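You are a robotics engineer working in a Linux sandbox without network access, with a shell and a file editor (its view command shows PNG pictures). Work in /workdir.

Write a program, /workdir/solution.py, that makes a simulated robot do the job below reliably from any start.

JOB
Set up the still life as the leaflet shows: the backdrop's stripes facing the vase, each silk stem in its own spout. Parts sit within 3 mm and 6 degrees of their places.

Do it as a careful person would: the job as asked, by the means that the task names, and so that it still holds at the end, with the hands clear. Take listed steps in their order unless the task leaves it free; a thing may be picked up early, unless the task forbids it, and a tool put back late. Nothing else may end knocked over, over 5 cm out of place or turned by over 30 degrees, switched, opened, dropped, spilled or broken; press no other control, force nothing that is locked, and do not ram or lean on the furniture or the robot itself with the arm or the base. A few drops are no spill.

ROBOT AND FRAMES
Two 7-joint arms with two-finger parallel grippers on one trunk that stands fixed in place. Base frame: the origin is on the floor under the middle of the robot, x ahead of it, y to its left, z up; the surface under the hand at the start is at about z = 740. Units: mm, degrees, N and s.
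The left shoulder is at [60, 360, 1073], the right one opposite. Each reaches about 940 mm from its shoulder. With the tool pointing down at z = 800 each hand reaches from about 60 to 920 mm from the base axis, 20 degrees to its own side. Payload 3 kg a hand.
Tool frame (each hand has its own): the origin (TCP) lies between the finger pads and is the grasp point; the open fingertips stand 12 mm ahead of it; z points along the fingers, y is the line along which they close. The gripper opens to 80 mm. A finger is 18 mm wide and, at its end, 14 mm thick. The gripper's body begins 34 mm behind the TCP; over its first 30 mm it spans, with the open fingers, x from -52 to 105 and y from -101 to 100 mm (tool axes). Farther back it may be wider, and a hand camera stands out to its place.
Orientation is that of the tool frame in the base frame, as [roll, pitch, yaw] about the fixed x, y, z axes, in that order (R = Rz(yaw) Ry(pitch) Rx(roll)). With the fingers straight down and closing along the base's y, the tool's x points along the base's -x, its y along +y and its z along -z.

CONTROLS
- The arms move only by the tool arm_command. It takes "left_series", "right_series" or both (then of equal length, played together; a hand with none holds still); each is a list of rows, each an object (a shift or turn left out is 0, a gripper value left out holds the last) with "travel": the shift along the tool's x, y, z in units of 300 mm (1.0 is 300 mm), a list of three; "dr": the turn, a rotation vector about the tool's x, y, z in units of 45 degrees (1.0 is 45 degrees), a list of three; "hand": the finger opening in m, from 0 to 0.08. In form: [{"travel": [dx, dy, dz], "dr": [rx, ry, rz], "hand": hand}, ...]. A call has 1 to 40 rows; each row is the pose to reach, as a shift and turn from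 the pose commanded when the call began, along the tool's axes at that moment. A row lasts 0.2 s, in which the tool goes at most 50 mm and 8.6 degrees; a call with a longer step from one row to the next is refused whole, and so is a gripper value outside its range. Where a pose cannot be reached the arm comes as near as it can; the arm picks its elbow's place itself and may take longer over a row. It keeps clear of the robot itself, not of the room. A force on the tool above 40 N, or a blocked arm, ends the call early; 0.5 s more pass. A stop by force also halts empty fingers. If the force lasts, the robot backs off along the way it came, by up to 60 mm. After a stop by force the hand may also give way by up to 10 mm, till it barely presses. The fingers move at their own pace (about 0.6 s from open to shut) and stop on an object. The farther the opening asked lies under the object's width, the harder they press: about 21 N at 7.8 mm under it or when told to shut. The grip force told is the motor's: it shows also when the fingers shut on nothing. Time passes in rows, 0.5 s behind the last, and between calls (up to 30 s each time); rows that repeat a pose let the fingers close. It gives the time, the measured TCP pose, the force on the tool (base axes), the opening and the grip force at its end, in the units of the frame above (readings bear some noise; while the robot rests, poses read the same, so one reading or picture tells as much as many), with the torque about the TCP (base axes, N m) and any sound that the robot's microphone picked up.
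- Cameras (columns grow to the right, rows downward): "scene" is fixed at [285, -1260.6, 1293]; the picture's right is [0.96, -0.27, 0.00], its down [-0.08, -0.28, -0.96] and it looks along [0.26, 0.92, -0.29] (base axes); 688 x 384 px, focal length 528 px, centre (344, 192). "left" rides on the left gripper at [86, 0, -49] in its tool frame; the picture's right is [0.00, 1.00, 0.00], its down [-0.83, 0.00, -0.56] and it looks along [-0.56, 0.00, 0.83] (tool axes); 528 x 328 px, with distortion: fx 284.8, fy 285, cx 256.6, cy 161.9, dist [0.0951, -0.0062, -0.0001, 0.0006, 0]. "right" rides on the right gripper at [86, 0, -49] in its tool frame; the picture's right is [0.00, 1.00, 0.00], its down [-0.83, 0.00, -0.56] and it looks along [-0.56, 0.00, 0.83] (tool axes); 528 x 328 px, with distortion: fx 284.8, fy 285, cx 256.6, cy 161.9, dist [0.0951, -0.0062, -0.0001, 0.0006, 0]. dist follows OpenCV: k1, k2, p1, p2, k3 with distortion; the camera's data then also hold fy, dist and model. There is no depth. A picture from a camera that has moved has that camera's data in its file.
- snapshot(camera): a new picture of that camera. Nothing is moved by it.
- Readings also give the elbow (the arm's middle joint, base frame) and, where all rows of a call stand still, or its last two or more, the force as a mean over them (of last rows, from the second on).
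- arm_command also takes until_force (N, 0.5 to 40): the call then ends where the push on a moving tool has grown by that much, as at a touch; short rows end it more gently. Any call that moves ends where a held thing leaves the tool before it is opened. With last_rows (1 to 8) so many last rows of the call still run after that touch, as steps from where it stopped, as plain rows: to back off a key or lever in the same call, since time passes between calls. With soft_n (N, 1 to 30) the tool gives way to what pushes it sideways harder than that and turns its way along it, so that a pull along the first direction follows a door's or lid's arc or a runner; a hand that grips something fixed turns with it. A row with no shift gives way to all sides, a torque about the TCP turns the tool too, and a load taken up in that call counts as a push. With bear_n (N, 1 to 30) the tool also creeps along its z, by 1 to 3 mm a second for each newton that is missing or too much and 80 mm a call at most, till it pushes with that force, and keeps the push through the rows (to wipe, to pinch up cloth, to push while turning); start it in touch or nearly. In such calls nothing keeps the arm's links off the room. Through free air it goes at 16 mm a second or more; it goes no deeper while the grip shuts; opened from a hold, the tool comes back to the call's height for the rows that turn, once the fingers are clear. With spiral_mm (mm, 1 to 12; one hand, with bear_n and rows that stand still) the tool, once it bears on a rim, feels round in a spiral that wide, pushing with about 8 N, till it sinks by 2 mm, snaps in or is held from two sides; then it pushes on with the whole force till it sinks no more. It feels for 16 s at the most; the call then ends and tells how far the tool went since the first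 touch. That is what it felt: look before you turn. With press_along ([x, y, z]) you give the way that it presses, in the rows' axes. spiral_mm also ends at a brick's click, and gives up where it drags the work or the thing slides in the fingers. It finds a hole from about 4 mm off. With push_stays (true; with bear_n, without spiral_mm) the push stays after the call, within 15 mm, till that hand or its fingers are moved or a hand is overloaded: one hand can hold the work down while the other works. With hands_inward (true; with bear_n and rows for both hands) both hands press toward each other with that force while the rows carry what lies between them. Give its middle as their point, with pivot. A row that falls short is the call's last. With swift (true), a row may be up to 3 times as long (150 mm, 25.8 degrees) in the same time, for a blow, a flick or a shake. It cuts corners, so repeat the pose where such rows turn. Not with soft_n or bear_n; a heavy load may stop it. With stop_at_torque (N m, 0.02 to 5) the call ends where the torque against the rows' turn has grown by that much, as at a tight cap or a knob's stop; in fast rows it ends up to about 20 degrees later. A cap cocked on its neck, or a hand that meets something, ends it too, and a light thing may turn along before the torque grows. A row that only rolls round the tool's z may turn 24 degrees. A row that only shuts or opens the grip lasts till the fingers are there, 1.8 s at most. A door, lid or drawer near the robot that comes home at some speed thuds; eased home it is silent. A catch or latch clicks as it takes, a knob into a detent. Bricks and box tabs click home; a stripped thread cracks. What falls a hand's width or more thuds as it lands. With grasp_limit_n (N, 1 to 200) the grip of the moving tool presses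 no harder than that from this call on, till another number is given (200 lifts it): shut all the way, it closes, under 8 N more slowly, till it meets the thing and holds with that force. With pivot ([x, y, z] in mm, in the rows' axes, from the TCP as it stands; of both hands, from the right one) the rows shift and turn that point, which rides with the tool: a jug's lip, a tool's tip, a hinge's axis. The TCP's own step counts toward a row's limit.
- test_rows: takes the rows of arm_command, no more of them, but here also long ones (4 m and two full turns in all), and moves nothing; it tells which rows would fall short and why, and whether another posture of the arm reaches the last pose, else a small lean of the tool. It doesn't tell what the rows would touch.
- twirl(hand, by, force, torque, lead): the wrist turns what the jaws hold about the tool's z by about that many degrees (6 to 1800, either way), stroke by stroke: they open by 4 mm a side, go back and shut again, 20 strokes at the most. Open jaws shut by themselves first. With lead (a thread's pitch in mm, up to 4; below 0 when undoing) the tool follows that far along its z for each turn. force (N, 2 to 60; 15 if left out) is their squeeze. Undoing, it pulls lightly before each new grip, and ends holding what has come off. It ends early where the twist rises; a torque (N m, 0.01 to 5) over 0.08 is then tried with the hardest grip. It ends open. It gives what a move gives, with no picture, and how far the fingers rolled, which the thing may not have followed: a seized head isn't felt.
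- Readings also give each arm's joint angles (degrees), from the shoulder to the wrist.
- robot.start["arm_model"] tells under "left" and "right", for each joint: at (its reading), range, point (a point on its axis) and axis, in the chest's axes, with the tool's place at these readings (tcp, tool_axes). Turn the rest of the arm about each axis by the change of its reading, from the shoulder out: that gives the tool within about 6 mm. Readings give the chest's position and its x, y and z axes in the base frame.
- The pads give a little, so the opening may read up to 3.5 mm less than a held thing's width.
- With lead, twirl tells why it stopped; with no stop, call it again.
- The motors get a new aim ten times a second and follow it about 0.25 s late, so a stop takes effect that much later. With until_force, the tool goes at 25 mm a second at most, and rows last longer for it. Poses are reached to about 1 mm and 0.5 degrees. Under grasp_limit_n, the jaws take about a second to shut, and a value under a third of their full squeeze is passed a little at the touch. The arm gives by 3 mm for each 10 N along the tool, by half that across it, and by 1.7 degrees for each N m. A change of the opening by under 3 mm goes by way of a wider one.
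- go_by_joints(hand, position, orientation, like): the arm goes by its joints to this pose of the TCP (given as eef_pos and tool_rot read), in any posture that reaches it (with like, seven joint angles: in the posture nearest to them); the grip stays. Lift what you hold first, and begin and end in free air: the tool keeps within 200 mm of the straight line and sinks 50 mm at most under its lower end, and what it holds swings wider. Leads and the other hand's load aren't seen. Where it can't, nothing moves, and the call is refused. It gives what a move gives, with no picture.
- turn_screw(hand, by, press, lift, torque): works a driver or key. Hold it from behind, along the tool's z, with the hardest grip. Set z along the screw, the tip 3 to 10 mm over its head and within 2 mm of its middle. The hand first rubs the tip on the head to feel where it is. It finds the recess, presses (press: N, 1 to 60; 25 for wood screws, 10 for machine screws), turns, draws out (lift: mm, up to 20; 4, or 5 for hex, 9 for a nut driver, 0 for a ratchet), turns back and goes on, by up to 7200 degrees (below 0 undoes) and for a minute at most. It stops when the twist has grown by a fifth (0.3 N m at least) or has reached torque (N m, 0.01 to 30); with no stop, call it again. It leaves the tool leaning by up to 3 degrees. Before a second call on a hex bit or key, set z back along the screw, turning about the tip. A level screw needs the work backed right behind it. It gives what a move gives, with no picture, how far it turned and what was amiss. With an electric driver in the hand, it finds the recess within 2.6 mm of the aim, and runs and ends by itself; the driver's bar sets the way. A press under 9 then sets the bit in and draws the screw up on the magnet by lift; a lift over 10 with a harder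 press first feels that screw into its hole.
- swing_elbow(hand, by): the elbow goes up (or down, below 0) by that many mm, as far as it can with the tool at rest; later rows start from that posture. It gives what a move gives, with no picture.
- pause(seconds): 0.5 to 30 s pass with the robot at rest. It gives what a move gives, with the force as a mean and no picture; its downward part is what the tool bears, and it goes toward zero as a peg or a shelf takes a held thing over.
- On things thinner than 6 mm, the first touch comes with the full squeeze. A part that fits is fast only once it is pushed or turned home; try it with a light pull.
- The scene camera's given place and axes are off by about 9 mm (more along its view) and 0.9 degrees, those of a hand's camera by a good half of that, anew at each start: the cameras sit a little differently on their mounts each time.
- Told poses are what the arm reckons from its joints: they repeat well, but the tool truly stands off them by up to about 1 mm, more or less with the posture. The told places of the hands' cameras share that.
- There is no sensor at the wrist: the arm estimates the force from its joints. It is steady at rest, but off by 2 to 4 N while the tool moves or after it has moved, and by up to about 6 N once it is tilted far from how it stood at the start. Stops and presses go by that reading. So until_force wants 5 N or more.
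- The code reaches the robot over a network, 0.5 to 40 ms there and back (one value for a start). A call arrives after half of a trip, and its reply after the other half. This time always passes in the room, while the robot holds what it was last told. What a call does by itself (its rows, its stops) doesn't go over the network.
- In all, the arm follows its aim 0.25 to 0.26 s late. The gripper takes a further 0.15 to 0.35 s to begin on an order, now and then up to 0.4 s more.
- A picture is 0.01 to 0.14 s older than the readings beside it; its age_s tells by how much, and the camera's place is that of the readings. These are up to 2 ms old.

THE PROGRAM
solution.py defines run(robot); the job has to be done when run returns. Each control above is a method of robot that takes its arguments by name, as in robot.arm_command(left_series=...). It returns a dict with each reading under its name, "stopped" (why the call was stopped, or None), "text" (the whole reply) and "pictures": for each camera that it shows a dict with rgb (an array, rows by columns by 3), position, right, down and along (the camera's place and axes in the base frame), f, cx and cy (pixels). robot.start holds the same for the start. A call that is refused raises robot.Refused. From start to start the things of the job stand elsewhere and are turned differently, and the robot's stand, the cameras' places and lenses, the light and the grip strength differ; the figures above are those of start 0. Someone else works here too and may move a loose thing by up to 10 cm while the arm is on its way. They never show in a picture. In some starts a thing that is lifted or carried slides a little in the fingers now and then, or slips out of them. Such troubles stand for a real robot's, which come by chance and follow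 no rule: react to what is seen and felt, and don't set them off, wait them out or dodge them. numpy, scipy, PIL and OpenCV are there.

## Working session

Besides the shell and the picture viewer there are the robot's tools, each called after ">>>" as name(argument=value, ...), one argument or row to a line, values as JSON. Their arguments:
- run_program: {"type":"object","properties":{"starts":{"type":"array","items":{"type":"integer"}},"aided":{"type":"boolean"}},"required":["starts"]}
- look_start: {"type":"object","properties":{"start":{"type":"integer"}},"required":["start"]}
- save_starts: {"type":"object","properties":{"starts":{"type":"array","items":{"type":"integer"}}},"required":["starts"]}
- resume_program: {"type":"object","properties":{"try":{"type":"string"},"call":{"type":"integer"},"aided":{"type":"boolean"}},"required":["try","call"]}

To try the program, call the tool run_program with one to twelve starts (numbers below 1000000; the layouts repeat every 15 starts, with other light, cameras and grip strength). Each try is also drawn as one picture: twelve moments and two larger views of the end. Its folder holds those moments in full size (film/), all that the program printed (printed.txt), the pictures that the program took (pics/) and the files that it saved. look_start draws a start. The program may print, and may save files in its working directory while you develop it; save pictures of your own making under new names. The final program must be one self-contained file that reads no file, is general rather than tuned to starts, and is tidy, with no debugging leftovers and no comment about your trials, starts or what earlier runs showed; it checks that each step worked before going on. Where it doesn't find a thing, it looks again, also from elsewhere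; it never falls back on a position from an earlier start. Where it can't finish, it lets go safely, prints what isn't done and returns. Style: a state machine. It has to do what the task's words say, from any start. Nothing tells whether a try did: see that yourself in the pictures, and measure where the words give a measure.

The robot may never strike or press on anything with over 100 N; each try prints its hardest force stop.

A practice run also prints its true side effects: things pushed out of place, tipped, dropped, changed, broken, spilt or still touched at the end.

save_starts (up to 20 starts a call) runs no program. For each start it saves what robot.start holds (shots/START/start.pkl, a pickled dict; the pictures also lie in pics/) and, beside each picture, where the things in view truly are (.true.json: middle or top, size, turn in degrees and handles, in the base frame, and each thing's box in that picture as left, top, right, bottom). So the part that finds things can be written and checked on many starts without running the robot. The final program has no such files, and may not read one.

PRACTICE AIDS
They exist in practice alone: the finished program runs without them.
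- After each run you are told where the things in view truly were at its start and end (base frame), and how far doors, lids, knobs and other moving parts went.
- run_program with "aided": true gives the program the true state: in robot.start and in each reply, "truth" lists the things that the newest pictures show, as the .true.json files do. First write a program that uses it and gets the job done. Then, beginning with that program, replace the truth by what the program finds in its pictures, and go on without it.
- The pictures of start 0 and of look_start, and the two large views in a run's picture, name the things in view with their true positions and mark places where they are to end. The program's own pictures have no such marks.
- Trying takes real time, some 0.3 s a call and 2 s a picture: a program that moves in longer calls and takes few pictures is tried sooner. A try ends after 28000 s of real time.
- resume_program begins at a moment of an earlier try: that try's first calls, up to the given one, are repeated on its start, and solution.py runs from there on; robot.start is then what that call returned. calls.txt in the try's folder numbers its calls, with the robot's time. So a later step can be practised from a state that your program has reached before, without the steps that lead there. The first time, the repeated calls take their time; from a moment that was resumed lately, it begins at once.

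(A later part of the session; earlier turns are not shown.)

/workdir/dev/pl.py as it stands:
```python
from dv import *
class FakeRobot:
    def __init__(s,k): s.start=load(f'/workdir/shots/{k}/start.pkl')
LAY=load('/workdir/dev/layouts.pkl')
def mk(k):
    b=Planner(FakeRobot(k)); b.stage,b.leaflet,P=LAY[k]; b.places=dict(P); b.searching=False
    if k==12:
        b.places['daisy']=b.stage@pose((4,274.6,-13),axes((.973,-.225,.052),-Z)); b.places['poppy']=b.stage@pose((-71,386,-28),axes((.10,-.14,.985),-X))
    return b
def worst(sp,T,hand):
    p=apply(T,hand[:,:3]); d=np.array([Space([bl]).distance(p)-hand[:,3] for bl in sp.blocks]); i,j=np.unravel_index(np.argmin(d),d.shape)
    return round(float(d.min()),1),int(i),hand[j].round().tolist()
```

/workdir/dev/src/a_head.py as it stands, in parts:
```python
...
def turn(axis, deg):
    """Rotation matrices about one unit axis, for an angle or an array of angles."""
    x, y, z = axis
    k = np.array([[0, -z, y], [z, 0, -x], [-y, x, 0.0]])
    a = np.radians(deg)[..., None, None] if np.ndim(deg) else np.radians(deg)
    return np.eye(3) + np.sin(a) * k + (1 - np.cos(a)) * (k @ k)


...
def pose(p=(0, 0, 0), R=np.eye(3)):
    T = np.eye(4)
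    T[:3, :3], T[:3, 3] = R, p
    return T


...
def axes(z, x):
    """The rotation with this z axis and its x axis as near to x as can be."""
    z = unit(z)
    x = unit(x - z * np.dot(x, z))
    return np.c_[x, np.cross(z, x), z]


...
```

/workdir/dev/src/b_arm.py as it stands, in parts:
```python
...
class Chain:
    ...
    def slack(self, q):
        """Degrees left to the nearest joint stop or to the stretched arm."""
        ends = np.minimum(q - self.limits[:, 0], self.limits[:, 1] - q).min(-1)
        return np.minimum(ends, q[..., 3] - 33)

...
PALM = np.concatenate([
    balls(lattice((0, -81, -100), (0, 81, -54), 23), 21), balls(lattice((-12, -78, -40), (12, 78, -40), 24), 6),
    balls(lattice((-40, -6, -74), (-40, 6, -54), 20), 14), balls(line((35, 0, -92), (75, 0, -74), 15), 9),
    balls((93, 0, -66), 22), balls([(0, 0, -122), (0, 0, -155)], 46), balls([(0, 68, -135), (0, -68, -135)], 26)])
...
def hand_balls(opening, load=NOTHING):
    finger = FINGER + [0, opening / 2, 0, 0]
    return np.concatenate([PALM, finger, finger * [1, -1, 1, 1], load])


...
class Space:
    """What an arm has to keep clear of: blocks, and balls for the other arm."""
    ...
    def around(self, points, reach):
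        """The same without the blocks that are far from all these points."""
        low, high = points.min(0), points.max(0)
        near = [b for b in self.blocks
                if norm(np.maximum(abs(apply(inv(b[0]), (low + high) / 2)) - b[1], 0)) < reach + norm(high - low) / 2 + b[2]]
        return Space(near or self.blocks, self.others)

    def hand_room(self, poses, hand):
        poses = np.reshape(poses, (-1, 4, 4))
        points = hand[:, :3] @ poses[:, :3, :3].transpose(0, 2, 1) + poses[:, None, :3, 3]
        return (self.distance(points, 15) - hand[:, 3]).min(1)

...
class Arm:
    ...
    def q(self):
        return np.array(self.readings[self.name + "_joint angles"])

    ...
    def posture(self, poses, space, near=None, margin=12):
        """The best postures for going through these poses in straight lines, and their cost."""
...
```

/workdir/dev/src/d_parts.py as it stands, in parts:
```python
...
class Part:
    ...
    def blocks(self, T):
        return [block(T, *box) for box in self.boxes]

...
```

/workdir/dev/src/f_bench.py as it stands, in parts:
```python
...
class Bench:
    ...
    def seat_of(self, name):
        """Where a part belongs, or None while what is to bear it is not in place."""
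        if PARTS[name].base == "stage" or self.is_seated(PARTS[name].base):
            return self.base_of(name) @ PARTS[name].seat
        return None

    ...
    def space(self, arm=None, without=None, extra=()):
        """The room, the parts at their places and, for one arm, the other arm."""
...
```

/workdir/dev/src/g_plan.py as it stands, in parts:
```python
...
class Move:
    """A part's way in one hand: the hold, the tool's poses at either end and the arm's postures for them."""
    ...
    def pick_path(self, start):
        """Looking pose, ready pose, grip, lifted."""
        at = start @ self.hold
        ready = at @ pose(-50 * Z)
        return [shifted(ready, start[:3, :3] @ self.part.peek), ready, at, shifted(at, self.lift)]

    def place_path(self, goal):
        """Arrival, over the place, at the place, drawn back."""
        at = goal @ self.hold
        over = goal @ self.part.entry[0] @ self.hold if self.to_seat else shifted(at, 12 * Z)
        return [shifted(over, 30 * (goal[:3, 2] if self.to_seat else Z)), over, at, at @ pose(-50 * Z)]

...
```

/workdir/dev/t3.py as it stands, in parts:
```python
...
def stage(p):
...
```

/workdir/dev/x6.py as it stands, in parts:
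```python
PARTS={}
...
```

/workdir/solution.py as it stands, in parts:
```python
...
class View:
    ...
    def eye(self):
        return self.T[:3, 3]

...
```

View /tmp/a.png

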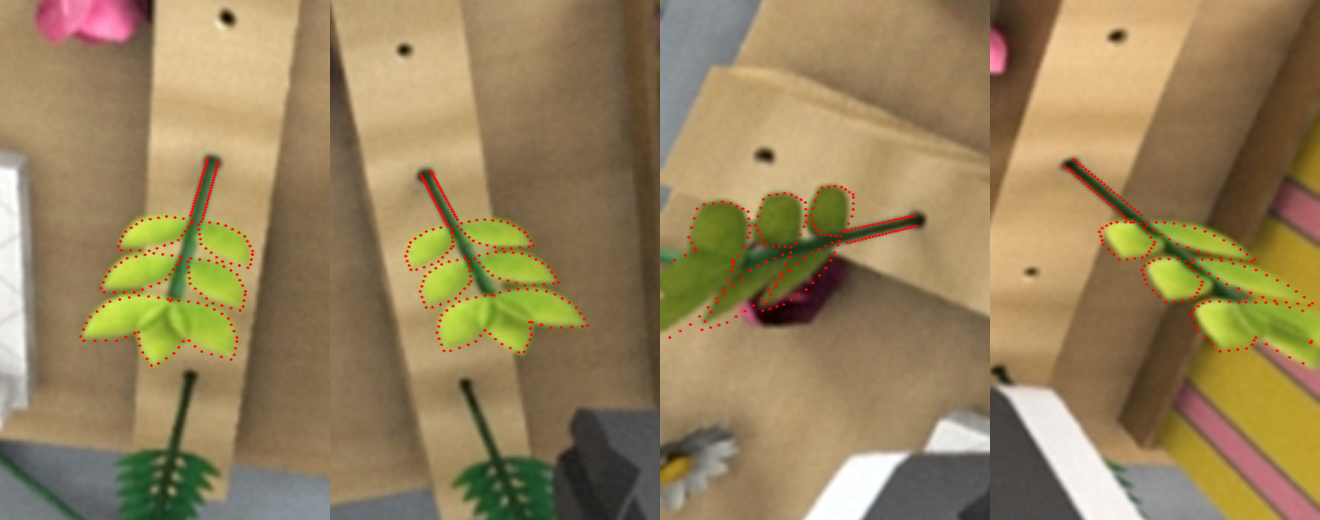

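```bash
cd /workdir/dev; cat > /tmp/a.py <<'EOF'
import sys; sys.path.insert(0,'/workdir/dev')
from pl import *
b=mk(0)
for n in list(PARTS)[:6]: b.places[n]=b.seat_of(n)
b.places['sprig']=b.stage@pose((-110,225,-12)); b.places['fern']=b.stage@pose((10,225,-12))
for name in ('sprig','fern'):
    sp=b.space(without=name); part=PARTS[name]; H=hand_balls(11); F=H[len(PALM):]
    for cam in (0,180):
        par=list(itertools.product(range(48,70,2),range(-70,71,5),range(10,43,3) if cam else range(26,43,2),(4,6,9)))
        G=[]
        for s,roll,lean,depth in par:
            R=turn(Z, roll) @ axes(X, -Z) @ turn(Y, lean)@turn(Z,cam); G.append(pose(s*Z-(12-depth)*R[:,2],R))
        G=np.array(G); own=[part.head.hand_room(G,h) for h in (F,PALM)]; ok=np.minimum(*own)>0; G=G[ok]; par=np.array(par)[ok]
        r=[o[ok] for o in own]+[sp.around(x[:,:3,3],250).hand_room(x,h) for x in (b.places[name]@G,b.seat_of(name)@G) for h in (F,PALM)]
        r=np.array(r).T; m=(r*[1.3,1,1.3,1,1.3,1]).min(1)
        print(name,'cam',cam,'s roll lean depth | own F P | pick F P | place F P')
        for d in (4,6,9):
            k=np.nonzero(par[:,3]==d)[0]; print(np.c_[par,r][k[np.argsort(-m[k])[:3]]].round(1))
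    b.places[name]=b.seat_of(name)
EOF
python3 /tmp/a.py
cat > /tmp/b.py <<'EOF'
import sys; sys.path.insert(0,'/workdir/dev')
from pl import *
own=Space(PARTS['backdrop'].blocks(np.eye(4)))
for k in (9,2,5,8,1):
    b=mk(k); sp=b.space(without='backdrop'); out=[]
    for y,z,lean,side in itertools.product((0,30,60,90,110),(228,234,240),(0,15,25,35,45),(1,-1)):
        g=pose((0,y,z),turn(X,-lean)@axes(-Z,side*Y)); r=own.hand_room(g,PALM)[0]
        if r<3: continue
        m=Move('backdrop',None,g,True); m.lift=55*Z; a=b.arms['left']
        p=a.posture(m.pick_path(b.places['backdrop']),sp); q=p and a.posture(m.place_path(b.seat_of('backdrop')),sp,p[0][0])
        if q: out.append((y,z,lean,side,round(r),round(p[1]+q[1]),round(a.chain.slack(q[0]).min())))
    print(k,[o for o in out if o[0]==min(x[0] for x in out)],'|',sorted(out,key=lambda o:o[5]+o[0]*.7)[:4])
EOF
python3 /tmp/b.py
```

```text
sprig cam 0 s roll lean depth | own F P | pick F P | place F P
[[60.   0.  40.   4.   4.4  5.3 15.9  4.5  8.7  9.7]
 [48.   0.  40.   4.  12.9  5.3  3.9  4.5  5.1  6.1]
 [50.   0.  40.   4.  11.3  5.3  5.9  4.5  5.7  6.4]]
[[56.  25.  36.   6.   3.2  3.6 10.5  3.9  8.9 29.7]
 [54.  25.  36.   6.   4.6  3.6  8.5  3.1  8.3 29.9]
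 [62.   0.  40.   6.   2.8  3.8 16.7  3.   8.6  8.8]]
[[58.  30.  34.   9.   1.2  2.1 10.8  1.5  8.1 31.5]
 [58.  25.  36.   9.   1.3  1.4 10.8  1.9  7.9 28. ]
 [56.  25.  36.   9.   2.8  1.4  8.8  1.9  7.2 28.2]]
sprig cam 180 s roll lean depth | own F P | pick F P | place F P
[[56.  60.  13.   4.   9.  13.2 10.8 12.9 15.3 19.9]
 [56.  65.  13.   4.   9.4 12.1 10.8 13.1 15.3 11.4]
 [56.  55.  13.   4.   8.7 14.5 10.8 12.9 15.3 28.5]]
[[56.  55.  13.   6.   9.1 12.6 10.4 12.5 14.8 26.9]
 [56.  60.  13.   6.   9.4 11.3 10.4 12.5 14.8 18.4]
 [58.  60.  10.   6.   8.3 16.1 12.4 11.4 16.7 18.7]]
[[58.  60.  10.   9.   9.1 13.2 11.9 10.9 14.6 16.5]
 [58.  55.  13.   9.   7.9 10.5 11.7 10.4 13.5 25. ]
 [56.  55.  13.   9.   9.7  9.8  9.7 10.4 13.  24.6]]
fern cam 0 s roll lean depth | own F P | pick F P | place F P
[[ 60.  -30.   34.    4.    4.    6.9  15.6   6.3  12.2  32. ]
 [ 56.  -30.   36.    4.    6.1   4.6  11.7   6.3  10.9  30.7]
 [ 58.  -30.   36.    4.    4.6   4.6  13.7   8.3  11.5  30.5]]
[[ 60.  -30.   34.    6.    3.8   5.3  14.5   5.2  10.8  31. ]
 [ 60.  -35.   34.    6.    3.    4.3  14.5   5.2  11.5  33. ]
 [ 62.  -30.   32.    6.    3.2   7.6  16.4   3.3  11.5  32.5]]
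[[ 60.  -30.   34.    9.    3.6   2.9  12.8   3.5   8.7  29.5]
 [ 62.  -30.   34.    9.    2.    2.9  14.8   5.5   9.3  29.2]
 [ 60.  -35.   34.    9.    3.1   1.9  12.8   3.5   9.2  31.4]]
fern cam 180 s roll lean depth | own F P | pick F P | place F P
[[ 58.  -55.   13.    4.   11.7  19.7  12.8  14.4  17.2  28.9]
 [ 58.  -60.   16.    4.   10.9  17.2  12.9  16.   17.3  20.5]
 [ 56.  -60.   16.    4.   12.9  17.6  10.9  14.5  15.4  20. ]]
[[ 58.  -60.   16.    6.   11.5  15.4  12.4  16.7  16.7  18.9]
 [ 58.  -60.   13.    6.   12.3  17.   12.4  14.4  16.7  18.8]
 [ 58.  -55.   16.    6.   11.2  16.3  12.4  13.8  16.6  27.4]]
[[ 60.  -60.   13.    9.   11.   13.9  13.7  13.9  15.3  17. ]
 [ 58.  -60.   13.    9.   12.8  14.4  11.7  13.8  14.8  16.6]
 [ 58.  -60.   16.    9.   11.7  12.7  11.5  15.   15.   16.7]]
9 [(90, 234, 35, 1, 7, 98, 12), (90, 234, 35, -1, 7, 110, 12), (90, 240, 35, 1, 13, 104, 11), (90, 240, 35, -1, 13, 116, 11)] | [(110, 228, 35, 1, 4, 79, 18), (110, 234, 35, 1, 10, 81, 17), (110, 240, 35, 1, 15, 83, 16), (90, 234, 35, 1, 7, 98, 12)]
2 [(30, 234, 25, -1, 3, 126, 10), (30, 240, 25, -1, 9, 144, 9)] | [(60, 234, 35, 1, 7, 59, 24), (60, 240, 35, 1, 13, 61, 23), (60, 228, 25, 1, 6, 70, 18), (60, 234, 25, 1, 12, 73, 17)]
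5 [(0, 234, 25, -1, 3, 145, 9), (0, 240, 25, -1, 9, 183, 7)] | [(60, 240, 25, 1, 18, 51, 26), (60, 228, 25, 1, 6, 52, 27), (60, 234, 25, 1, 12, 52, 27), (60, 240, 35, 1, 13, 54, 33)]
8 [(0, 228, 15, -1, 7, 165, 7), (0, 234, 15, -1, 12, 157, 7), (0, 234, 25, -1, 3, 112, 16), (0, 240, 15, 1, 8, 110, 9), (0, 240, 15, -1, 18, 157, 6), (0, 240, 25, -1, 9, 112, 16)] | [(30, 234, 15, 1, 3, 59, 23), (30, 240, 15, 1, 9, 62, 22), (60, 228, 15, 1, 9, 52, 32), (60, 234, 15, 1, 15, 52, 31)]
1 [(0, 228, 15, -1, 7, 105, 19), (0, 234, 15, -1, 12, 106, 19), (0, 234, 25, -1, 3, 91, 22), (0, 240, 15, 1, 8, 51, 28), (0, 240, 15, -1, 18, 108, 16), (0, 240, 25, -1, 9, 92, 22)] | [(0, 240, 15, 1, 8, 51, 28), (30, 234, 15, 1, 3, 51, 36), (30, 240, 15, 1, 9, 51, 35), (0, 234, 25, -1, 3, 91, 22)]
```

```bash
cd /workdir; ls dev dev/src; wc -l dev/src/*.py; cat dev/build.sh
```

```text
dev:
ba.py
base.py
build.sh
dv.py
kin.py
layouts.pkl
mont.py
pl.py
src
t1.py
t10.py
t2.py
t3.py
t4.py
t5.py
t6.py
t7.py
t8.py
t9.py
vis.py
x1.py
x2.py
x3.py
x4.py
x5.py
x6.py
xbase.py
xlog.py

dev/src:
a_head.py
b_arm.py
c_view.py
d_parts.py
e_find.py
f_bench.py
g_plan.py
  108 dev/src/a_head.py
  377 dev/src/b_arm.py
  294 dev/src/c_view.py
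  213 dev/src/d_parts.py
  186 dev/src/e_find.py
  209 dev/src/f_bench.py
  165 dev/src/g_plan.py
 1552 total
#!/bin/bash
# build.sh [extra file]: concatenates the sources into solution.py
cd /workdir/dev; if [ -n "$1" ]; then cat src/[a-y]_*.py "$@" > ../solution.py; else cat src/*.py > ../solution.py; fi; python3 -m py_compile ../solution.py; wc -l ../solution.py
```

```bash
cd /workdir/dev; cat src/a_head.py src/b_arm.py
```

```text
"""Sets up the still life in the leaflet's order: backdrop, vase, lid, rose, daisy, poppy, fern, sprig.

Units are mm, degrees and N. A pose is a 4 x 4 matrix in the base frame.
"""
import copy
import itertools

import cv2
import numpy as np
from scipy.ndimage import map_coordinates
from scipy.spatial.distance import cdist
from scipy.spatial.transform import Rotation

X, Y, Z = np.eye(3)
HANDS = ("left", "right")


def LOG(*a):
    pass


class Trouble(Exception):
    """A step did not work out."""


# ---------------------------------------------------------------- geometry

def norm(v):
    return np.linalg.norm(v, axis=-1)


def unit(v):
    v = np.asarray(v, float)
    return v / np.maximum(norm(v), 1e-9)[..., None]


def turn(axis, deg):
    """Rotation matrices about one unit axis, for an angle or an array of angles."""
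    x, y, z = axis
    k = np.array([[0, -z, y], [z, 0, -x], [-y, x, 0.0]])
    a = np.radians(deg)[..., None, None] if np.ndim(deg) else np.radians(deg)
    return np.eye(3) + np.sin(a) * k + (1 - np.cos(a)) * (k @ k)


def from_rotvec(v):
    return Rotation.from_rotvec(v, degrees=True).as_matrix()


def rotvec(R):
    return Rotation.from_matrix(R[:3, :3]).as_rotvec(degrees=True)


def pose(p=(0, 0, 0), R=np.eye(3)):
    T = np.eye(4)
    T[:3, :3], T[:3, 3] = R, p
    return T


def inv(T):
    return np.linalg.inv(T)


def apply(T, points):
    return np.asarray(points, float) @ T[:3, :3].T + T[:3, 3]


def shifted(T, by):
    return pose(T[:3, 3] + by, T[:3, :3])


def axes(z, x):
    """The rotation with this z axis and its x axis as near to x as can be."""
    z = unit(z)
    x = unit(x - z * np.dot(x, z))
    return np.c_[x, np.cross(z, x), z]


def angle(a, b):
    return np.degrees(np.arccos(np.clip(np.sum(unit(a) * unit(b), -1), -1, 1)))


def gap(A, B):
    """Distance and angle between two poses."""
    return norm(A[:3, 3] - B[:3, 3]), norm(rotvec(A[:3, :3].T @ B[:3, :3]))


def between(A, B, s):
    return pose(A[:3, 3] + s * (B[:3, 3] - A[:3, 3]), A[:3, :3] @ from_rotvec(s * rotvec(inv(A) @ B)))


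def line(a, b, step):
    a, b = np.asarray(a, float), np.asarray(b, float)
    return np.linspace(a, b, max(2, int(np.ceil(norm(b - a) / step)) + 1))


def oval(rx, ry, z, n=32):
    a = np.linspace(0, 2 * np.pi, n, endpoint=False)
    return np.c_[rx * np.cos(a), ry * np.sin(a), np.full(n, float(z))]


def corners(low, high):
    return np.array(list(itertools.product(*zip(low, high))), float)


def lattice(low, high, step):
    spans = [np.linspace(a, b, int(np.ceil((b - a) / step)) + 1) for a, b in zip(low, high)]
    return np.stack(np.meshgrid(*spans, indexing="ij"), -1).reshape(-1, len(spans))


# ---------------------------------------------------------------- the arms

def angle_about(axis, a, b):
    a = a - (a @ axis)[..., None] * axis
    b = b - (b @ axis)[..., None] * axis
    return np.degrees(np.arctan2(np.cross(a, b) @ axis, (a * b).sum(-1)))


def two_turns(w1, w2, a, b):
    """Both pairs of angles with turn(w1, t1) turn(w2, t2) a = b, for axes square to each other."""
    a = a + 0 * b
    u, v = b @ w1, a @ w2
    rest = (b * b).sum(-1) - u * u - v * v
    side = np.sqrt(np.where(rest >= 0, rest, np.nan))
    for sign in (1, -1):
        mid = u[..., None] * w1 + v[..., None] * w2 + sign * side[..., None] * np.cross(w1, w2)
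        yield angle_about(w1, mid, b), angle_about(w2, a, mid)


class Chain:
    """The joints of one arm, kept as they stand when all read zero."""

    # Balls round the links: link, place from the shoulder (y to the inner side), radius.
    BALLS = np.array([
        (0, 0, 0, -290, 105), (0, 0, 0, -190, 75), (0, 0, 0, -100, 70), (0, 0, 55, 0, 72), (0, 0, -55, 0, 72),
        (1, 0, 0, 90, 70), (1, 0, 0, 160, 64), (2, 10, 0, 230, 66), (2, 82, 52, 316, 64), (2, 82, -52, 316, 64),
        (3, 30, 0, 380, 68), (3, 0, 0, 440, 62), (4, 0, 15, 500, 60), (4, 0, 55, 560, 50), (4, 0, 75, 620, 45),
        (4, 0, 68, 700, 58), (5, 0, 0, 700, 58), (5, -45, 0, 700, 56), (5, -88, 0, 680, 52), (5, -88, 0, 725, 50)])

    def __init__(self, model, chest):
        self.limits = np.array(model["range"])
        self.axis = unit(np.array(model["axis"]) @ chest[:3, :3].T)
        self.point = apply(chest, model["point"])
        tool = chest @ pose(model["tcp"], axes(model["tool_axes"][2], np.array(model["tool_axes"][0])))
        R, t = self.links(-np.array(model["at"]))
        self.axis = np.einsum("kij,kj->ki", R, self.axis)
        self.point = np.einsum("kij,kj->ki", R, self.point) + t
        self.tool = pose(t[6], R[6]) @ tool
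        self.ball_link = self.BALLS[:, 0].astype(int)
        self.ball_place = self.point[0] + self.BALLS[:, 1:4] * [1, -np.sign(self.point[0, 1]), 1]

    def links(self, q):
        q = np.asarray(q, float)
        R, t, Rs, ts = np.eye(3), np.zeros(3), [], []
        for k in range(7):
            S = turn(self.axis[k], q[..., k])
            t = t + (R @ (self.point[k] - S @ self.point[k])[..., None])[..., 0]
            R = R @ S
            Rs.append(R), ts.append(t)
        return np.stack(Rs, -3), np.stack(ts, -2)

    def place(self, q):
        """The tool's place and axes and the middles of the balls, for rows of joint angles."""
        R, t = self.links(q)
        balls = np.einsum("nkij,kj->nki", R[:, self.ball_link], self.ball_place) + t[:, self.ball_link]
        return R[:, 6] @ self.tool[:3, 3] + t[:, 6], R[:, 6] @ self.tool[:3, :3], balls

    def tool_at(self, q):
        p, R, _ = self.place(np.array([q]))
        return pose(p[0], R[0])

    def slack(self, q):
        """Degrees left to the nearest joint stop or to the stretched arm."""
        ends = np.minimum(q - self.limits[:, 0], self.limits[:, 1] - q).min(-1)
        return np.minimum(ends, q[..., 3] - 33)

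    def postures(self, T, last=None):
        """All joint angles that put the tool at T, for a range of angles of the last joint."""
        w, c = self.axis, self.point
        q7 = np.arange(*self.limits[6], 3.0) if last is None else last
        whole = T @ inv(self.tool)
        R6 = whole[:3, :3] @ turn(w[6], -q7)
        wrist = apply(whole, c[6]) + R6 @ (c[4] - c[6])
        a, b = c[4] - c[3], c[0] - c[3]
        cos = (a @ a + b @ b - norm(wrist - c[0]) ** 2) / (2 * norm(a) * norm(b))
        q4 = (angle_about(w[3], a, b) - np.degrees(np.arccos(np.where(abs(cos) < 1, cos, np.nan)))) % 360
        R4 = turn(w[3], q4)
        from_wrist = np.einsum("kji,kj->ki", R6, c[0] - wrist)
        from_forearm = np.einsum("kji,j->ki", R4, b) - a
        found = []
        for q5, q6 in two_turns(w[4], w[5], from_wrist, from_forearm):
            R3 = R6 @ turn(w[5], -q6) @ turn(w[4], -q5) @ R4.transpose(0, 2, 1)
            for q1, q2 in two_turns(w[0], w[1], w[2], R3 @ w[2]):
                rest = turn(w[1], -q2) @ turn(w[0], -q1) @ R3
                found.append(np.c_[q1, q2, angle_about(w[2], w[1], rest @ w[1]), q4, q5, q6, q7])
        q = np.concatenate(found)
        q = q[np.isfinite(q).all(1)]
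        return q[self.slack(q) > 4]

    def follow(self, q, T):
        """The posture at T that the arm slides into from q, or None."""
        p, R, _ = self.place(np.array([q]))
        for _ in range(8):
            Rs, ts = self.links(q)
            axis = np.einsum("kij,kj->ki", Rs, self.axis)
            arm = p[0] - np.einsum("kij,kj->ki", Rs, self.point) - ts
            J = np.r_[np.radians(np.cross(axis, arm)).T, 5 * axis.T]
            error = np.r_[T[:3, 3] - p[0], 5 * rotvec(T[:3, :3] @ R[0].T)]
            if norm(error) < 0.5:
                return q if self.slack(q) > 3 else None
            q = q + np.clip(J.T @ np.linalg.solve(J @ J.T + 0.02 * np.eye(6), error), -12, 12)
            p, R, _ = self.place(np.array([q]))
        return None


def balls(points, radius):
    points = np.reshape(points, (-1, 3))
    return np.c_[points, np.full(len(points), float(radius))]


NOTHING = np.zeros((0, 4))
PALM = np.concatenate([
    balls(lattice((0, -81, -100), (0, 81, -54), 23), 21), balls(lattice((-12, -78, -40), (12, 78, -40), 24), 6),
    balls(lattice((-40, -6, -74), (-40, 6, -54), 20), 14), balls(line((35, 0, -92), (75, 0, -74), 15), 9),
    balls((93, 0, -66), 22), balls([(0, 0, -122), (0, 0, -155)], 46), balls([(0, 68, -135), (0, -68, -135)], 26)])
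FINGER = np.concatenate([balls(lattice((-5.3, 4, -4), (5.3, 10, 8), 6), 4),
                         balls([(0, 10, -11), (0, 14, -19), (0, 16, -28)], 10)])
TOOL_DOWN = axes(-Z, -X)
CAMERA = pose((86, 0, -49), axes((-0.5625, 0, 0.8268), Y))


def hand_balls(opening, load=NOTHING):
    finger = FINGER + [0, opening / 2, 0, 0]
    return np.concatenate([PALM, finger, finger * [1, -1, 1, 1], load])


def block(T, low, high, rounding=0.0):
    """An obstacle: a box in the frame T, grown all round by rounding."""
    low, high = np.array(low, float), np.array(high, float)
    return T @ pose((low + high) / 2), (high - low) / 2, rounding


class Space:
    """What an arm has to keep clear of: blocks, and balls for the other arm."""

    def __init__(self, blocks, others=NOTHING):
        self.blocks, self.others = list(blocks), others
        self.axes = np.concatenate([b[0][:3, :3] for b in blocks], axis=1).astype(np.float32)
        self.offsets = np.concatenate([b[0][:3, 3] @ b[0][:3, :3] for b in blocks]).astype(np.float32)
        self.halves = np.concatenate([b[1] for b in blocks]).astype(np.float32)
        self.rounding = np.array([b[2] for b in blocks], np.float32)

    def distance(self, points, spare=0.0):
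        """From each point to the nearest thing; the other arm counts as spare mm nearer."""
        flat = points.reshape(-1, 3).astype(np.float32)
        d = np.abs(flat @ self.axes - self.offsets) - self.halves
        x, y, z = d[:, 0::3], d[:, 1::3], d[:, 2::3]
        outside = np.sqrt(np.maximum(x, 0) ** 2 + np.maximum(y, 0) ** 2 + np.maximum(z, 0) ** 2)
        d = (outside + np.minimum(np.maximum(np.maximum(x, y), z), 0) - self.rounding).min(1)
        if len(self.others):
            d = np.minimum(d, (cdist(flat, self.others[:, :3]) - self.others[:, 3]).min(1) - spare)
        return d.reshape(points.shape[:-1])

    def around(self, points, reach):
        """The same without the blocks that are far from all these points."""
        low, high = points.min(0), points.max(0)
        near = [b for b in self.blocks
                if norm(np.maximum(abs(apply(inv(b[0]), (low + high) / 2)) - b[1], 0)) < reach + norm(high - low) / 2 + b[2]]
        return Space(near or self.blocks, self.others)

    def hand_room(self, poses, hand):
        poses = np.reshape(poses, (-1, 4, 4))
        points = hand[:, :3] @ poses[:, :3, :3].transpose(0, 2, 1) + poses[:, None, :3, 3]
        return (self.distance(points, 15) - hand[:, 3]).min(1)

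    def sees(self, eye, targets, short=25):
        """The share of the targets with nothing between them and the eye."""
        targets = np.reshape(targets, (-1, 3))
        ends = targets + unit(eye - targets) * short
        points = eye + np.linspace(0, 1, 60)[:, None, None] * (ends - eye)
        return float(np.mean(self.distance(points).min(0) > 1.5))


class Arm:
    """One arm with its hand and camera: its readings, its planning and its moves."""

    WEIGHTS = np.array([1.5, 1.5, 1.2, 1.2, 0.7, 0.7, 0.4])

    def __init__(self, robot, name, readings):
        self.robot, self.name, self.readings = robot, name, readings
        chest = pose(readings["chest position"], np.array(readings["chest axes"]).T)
        self.chain = Chain(robot.start["arm_model"][name], chest)
        self.mount, self.white = np.eye(4), np.ones(3)
        self.load = NOTHING
        self.settled, self.aim, self.home = True, self.T, self.q
        self.random = np.random.default_rng(0)

    @property
    def T(self):
        R = Rotation.from_euler("xyz", self.readings[self.name + "_tool_rot"], degrees=True).as_matrix()
        return pose(self.readings[self.name + "_eef_pos"], R)

    @property
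    def q(self):
        return np.array(self.readings[self.name + "_joint angles"])

    @property
    def opening(self):
        return self.readings[self.name + "_opening"]

    @property
    def hand(self):
        return hand_balls(self.opening, self.load)

    def body(self, q=None, hand=None):
        """Balls round the whole arm."""
        hand = self.hand if hand is None else hand
        p, R, links = self.chain.place(np.array([self.q if q is None else q]))
        return np.r_[np.c_[links[0], Chain.BALLS[:, 4]], np.c_[hand[:, :3] @ R[0].T + p[0], hand[:, 3]]]

    def link_room(self, q, space):
        """How far the links keep from the room, and the hand from its own upper arm."""
        p, R, links = self.chain.place(q)
        radii = Chain.BALLS[:, 4]
        room = (space.distance(links[:, 5:], 15) - radii[5:]).min(1)
        tips = np.array([(0, 85, -75), (0, -85, -75), (93, 0, -66), (0, 0, 0)]) @ R.transpose(0, 2, 1) + p[:, None]
        own = norm(tips[:, :, None] - links[:, None, :16]) - radii[:16] - 35
        wrist = norm(links[:, 15:, None] - links[:, None, :6]) - radii[:6] - 70
        return np.minimum(room, np.minimum(own.min((1, 2)), wrist.min((1, 2))))

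    def room(self, q, space, hand):
        p, R, _ = self.chain.place(q)
        points = hand[:, :3] @ R.transpose(0, 2, 1) + p[:, None]
        return np.minimum(self.link_room(q, space), (space.distance(points, 15) - hand[:, 3]).min(1))

    def posture(self, poses, space, near=None, margin=12):
        """The best postures for going through these poses in straight lines, and their cost."""
        q = self.chain.postures(poses[0])
        if not len(q):
            return None
        near = self.q if near is None else near
        room = self.link_room(q, space)
        wrist_line = np.maximum(0, 14 - abs(q[:, 5])) * np.maximum(0, 1 - abs(abs(q[:, 4]) - 90) / 40)
        cost = (0.25 * norm((q - near) * self.WEIGHTS) + 2.5 * np.maximum(0, 25 - self.chain.slack(q))
                + np.maximum(0, 50 - room) + 0.15 * abs(q[:, 2]) + 0.1 * abs(q[:, 0]) + 2 * wrist_line)
        tried = []
        for k in np.argsort(cost):
            if room[k] < margin or any(norm(q[k] - other) < 25 for other in tried):
                continue
            tried.append(q[k])
            path = self.trace(q[k], poses)
            if path is not None and self.link_room(path, space).min() > margin - 4:
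                return path, cost[k] + 2 * max(0, 15 - self.chain.slack(path).min())
            if len(tried) > 3:
                break
        return None

    def trace(self, q, poses):
        path = [q]
        for A, B in zip(poses, poses[1:]):
            distance, turned = gap(A, B)
            for s in np.linspace(0, 1, int(max(distance / 40, turned / 12)) + 2)[1:]:
                q = self.chain.follow(path[-1], between(A, B, s))
                if q is None or abs(q - path[-1]).max() > 28:
                    return None
                path.append(q)

    def route(self, goal, space):
        """Postures to go through by the joints, as far from everything as can be found."""
        hand, start = self.hand, self.q
        ends = np.array([start, goal])
        tight = self.room(ends, space, hand)

        def free(a, b, margin):
            q = np.linspace(a, b, int(norm((b - a) * self.WEIGHTS) / 2.5) + 2)
            away = norm((q[:, None] - ends) * self.WEIGHTS)
            need = np.minimum(margin, (tight - 3 + 0.8 * away).min(1))
            return all((self.room(q[k::4], space, hand) > need[k::4]).all() for k in range(min(4, len(q))))

        for margin, tries in ((35, 120), (22, 400), (12, 700)):
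            path = ends if free(start, goal, margin) else self.grow(ends, lambda a, b: free(a, b, margin), tries)
            if path is not None:
                short = [0]
                while short[-1] < len(path) - 1:
                    later = range(len(path) - 1, short[-1], -1)
                    short.append(next(k for k in later if k == short[-1] + 1 or free(path[short[-1]], path[k], margin)))
                return [path[k] for k in short[1:]]
        return None

    def grow(self, ends, free, tries):
        """Grows a tree of free joint moves from either end till the two meet."""
        trees = [[(end, None)] for end in ends]
        for tree in trees:
            T = self.chain.tool_at(tree[0][0])
            for by in (70 * Z, 140 * Z - 30 * X, 240 * Z - 70 * X, -80 * T[:3, 2], 60 * Z - 140 * T[:3, 2]):
                path = self.trace(tree[0][0], [T, shifted(T, by)])
                if path is not None and free(path[0], path[-1]):
                    tree.append((path[-1], 0))
        pairs = sorted(itertools.product(*(range(len(tree)) for tree in trees)), key=sum)[1:]
        low, high = self.chain.limits.T + [[8], [-8]]
        for k in range(tries):
            if pairs:
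                meeting = pairs.pop(0)
            else:
                one, other = trees[k % 2], trees[1 - k % 2]
                aim = ends[0] + self.random.random() * (ends[1] - ends[0]) + self.random.normal(0, 15 + k / 12, 7)
                aim = np.clip(aim, np.maximum(low, [-999, -999, -999, 42, -999, -999, -999]), high)
                parent = np.argmin([norm((q - aim) * self.WEIGHTS) for q, _ in one])
                step = aim - one[parent][0]
                q = one[parent][0] + step * min(1, 45 / norm(step * self.WEIGHTS))
                if not free(one[parent][0], q):
                    continue
                one.append((q, parent))
                meeting = (len(one) - 1, np.argmin([norm((x - q) * self.WEIGHTS) for x, _ in other]))[::1 - 2 * (k % 2)]
            if free(trees[0][meeting[0]][0], trees[1][meeting[1]][0]):
                halves = [[], []]
                for half, tree, node in zip(halves, trees, meeting):
                    while node is not None:
                        half.append(tree[node][0])
                        node = tree[node][1]
                return halves[0][::-1] + halves[1]
        return None

    def note(self, reply):
        self.readings.update({k: v for k, v in reply.items() if k != "pictures"})
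        return reply.get("stopped")

    def travel(self, route, T):
        """Goes through free air along a route that ends at the pose T."""
        for q in route[:-1]:
            self.swing(q, self.chain.tool_at(q))
        self.swing(route[-1], T)

    def swing(self, q, T, splits=3):
        start = self.q
        if abs(q - start).max() < 0.3:
            return
        try:
            orientation = Rotation.from_matrix(T[:3, :3]).as_euler("xyz", degrees=True)
            stopped = self.note(self.robot.go_by_joints(
                hand=self.name, position=T[:3, 3].tolist(), orientation=orientation.tolist(), like=q.tolist()))
        except self.robot.Refused as why:
            if not splits:
                raise Trouble(f"the {self.name} arm refuses a move: {why}")
            middle = (start + q) / 2
            self.swing(middle, self.chain.tool_at(middle), splits - 1)
            return self.swing(q, T, splits - 1)
        self.settled, self.aim = False, self.T if stopped else T
        if stopped or gap(self.T, T)[0] > 10:
            raise Trouble(f"the {self.name} arm was stopped on its way: {stopped}")

    def slide(self, *poses, speed=100, opening=None, hold=0, **options):
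        """Moves the tool through poses in straight lines; returns why it was stopped, if it was."""
        back, rows = inv(self.aim), []
        for A, B in zip((self.aim,) + poses, poses):
            distance, turned = gap(A, B)
            count = int(np.ceil(max(distance / (0.2 * speed), turned / min(7.5, 0.06 * speed), 1)))
            rows += [back @ between(A, B, (k + 1) / count) for k in range(count)]
        while len(rows) + hold > 40:
            rows = rows[::-2][::-1]
        rows = [{"travel": (T[:3, 3] / 300).tolist(), "dr": (rotvec(T) / 45).tolist()} for T in rows + rows[-1:] * hold]
        if opening is not None:
            rows[0]["hand"] = float(np.clip(opening, 0, 80)) / 1000
        stopped = self.note(self.robot.arm_command(**{self.name + "_series": rows}, **options))
        self.settled, self.aim = hold >= 3, self.T if stopped else poses[-1]
        return stopped

    def grip(self, opening, **options):
        self.slide(self.aim, opening=opening, hold=4, **options)
        return self.opening

    def settle(self):
        if not self.settled:
            self.note(self.robot.pause(seconds=0.5))
            self.settled = True

    def look(self, blocks, spheres):
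        """A picture from the hand at rest, without what these things and its own fingers cover."""
        self.settle()
        view = View(self.robot.snapshot(camera=self.name)["pictures"][self.name], self.mount, self.white)
        view.cover(blocks, spheres)
        for side in (1, -1):
            for low, high in (((-10, -1, -7), (10, 16, 13)), ((-11, 4, -40), (11, 28, -5))):
                view.open_to[view.hull(apply(self.T, (corners(low, high) + Y * self.opening / 2) * [1, side, 1]), 4)] = 0
        return view
```

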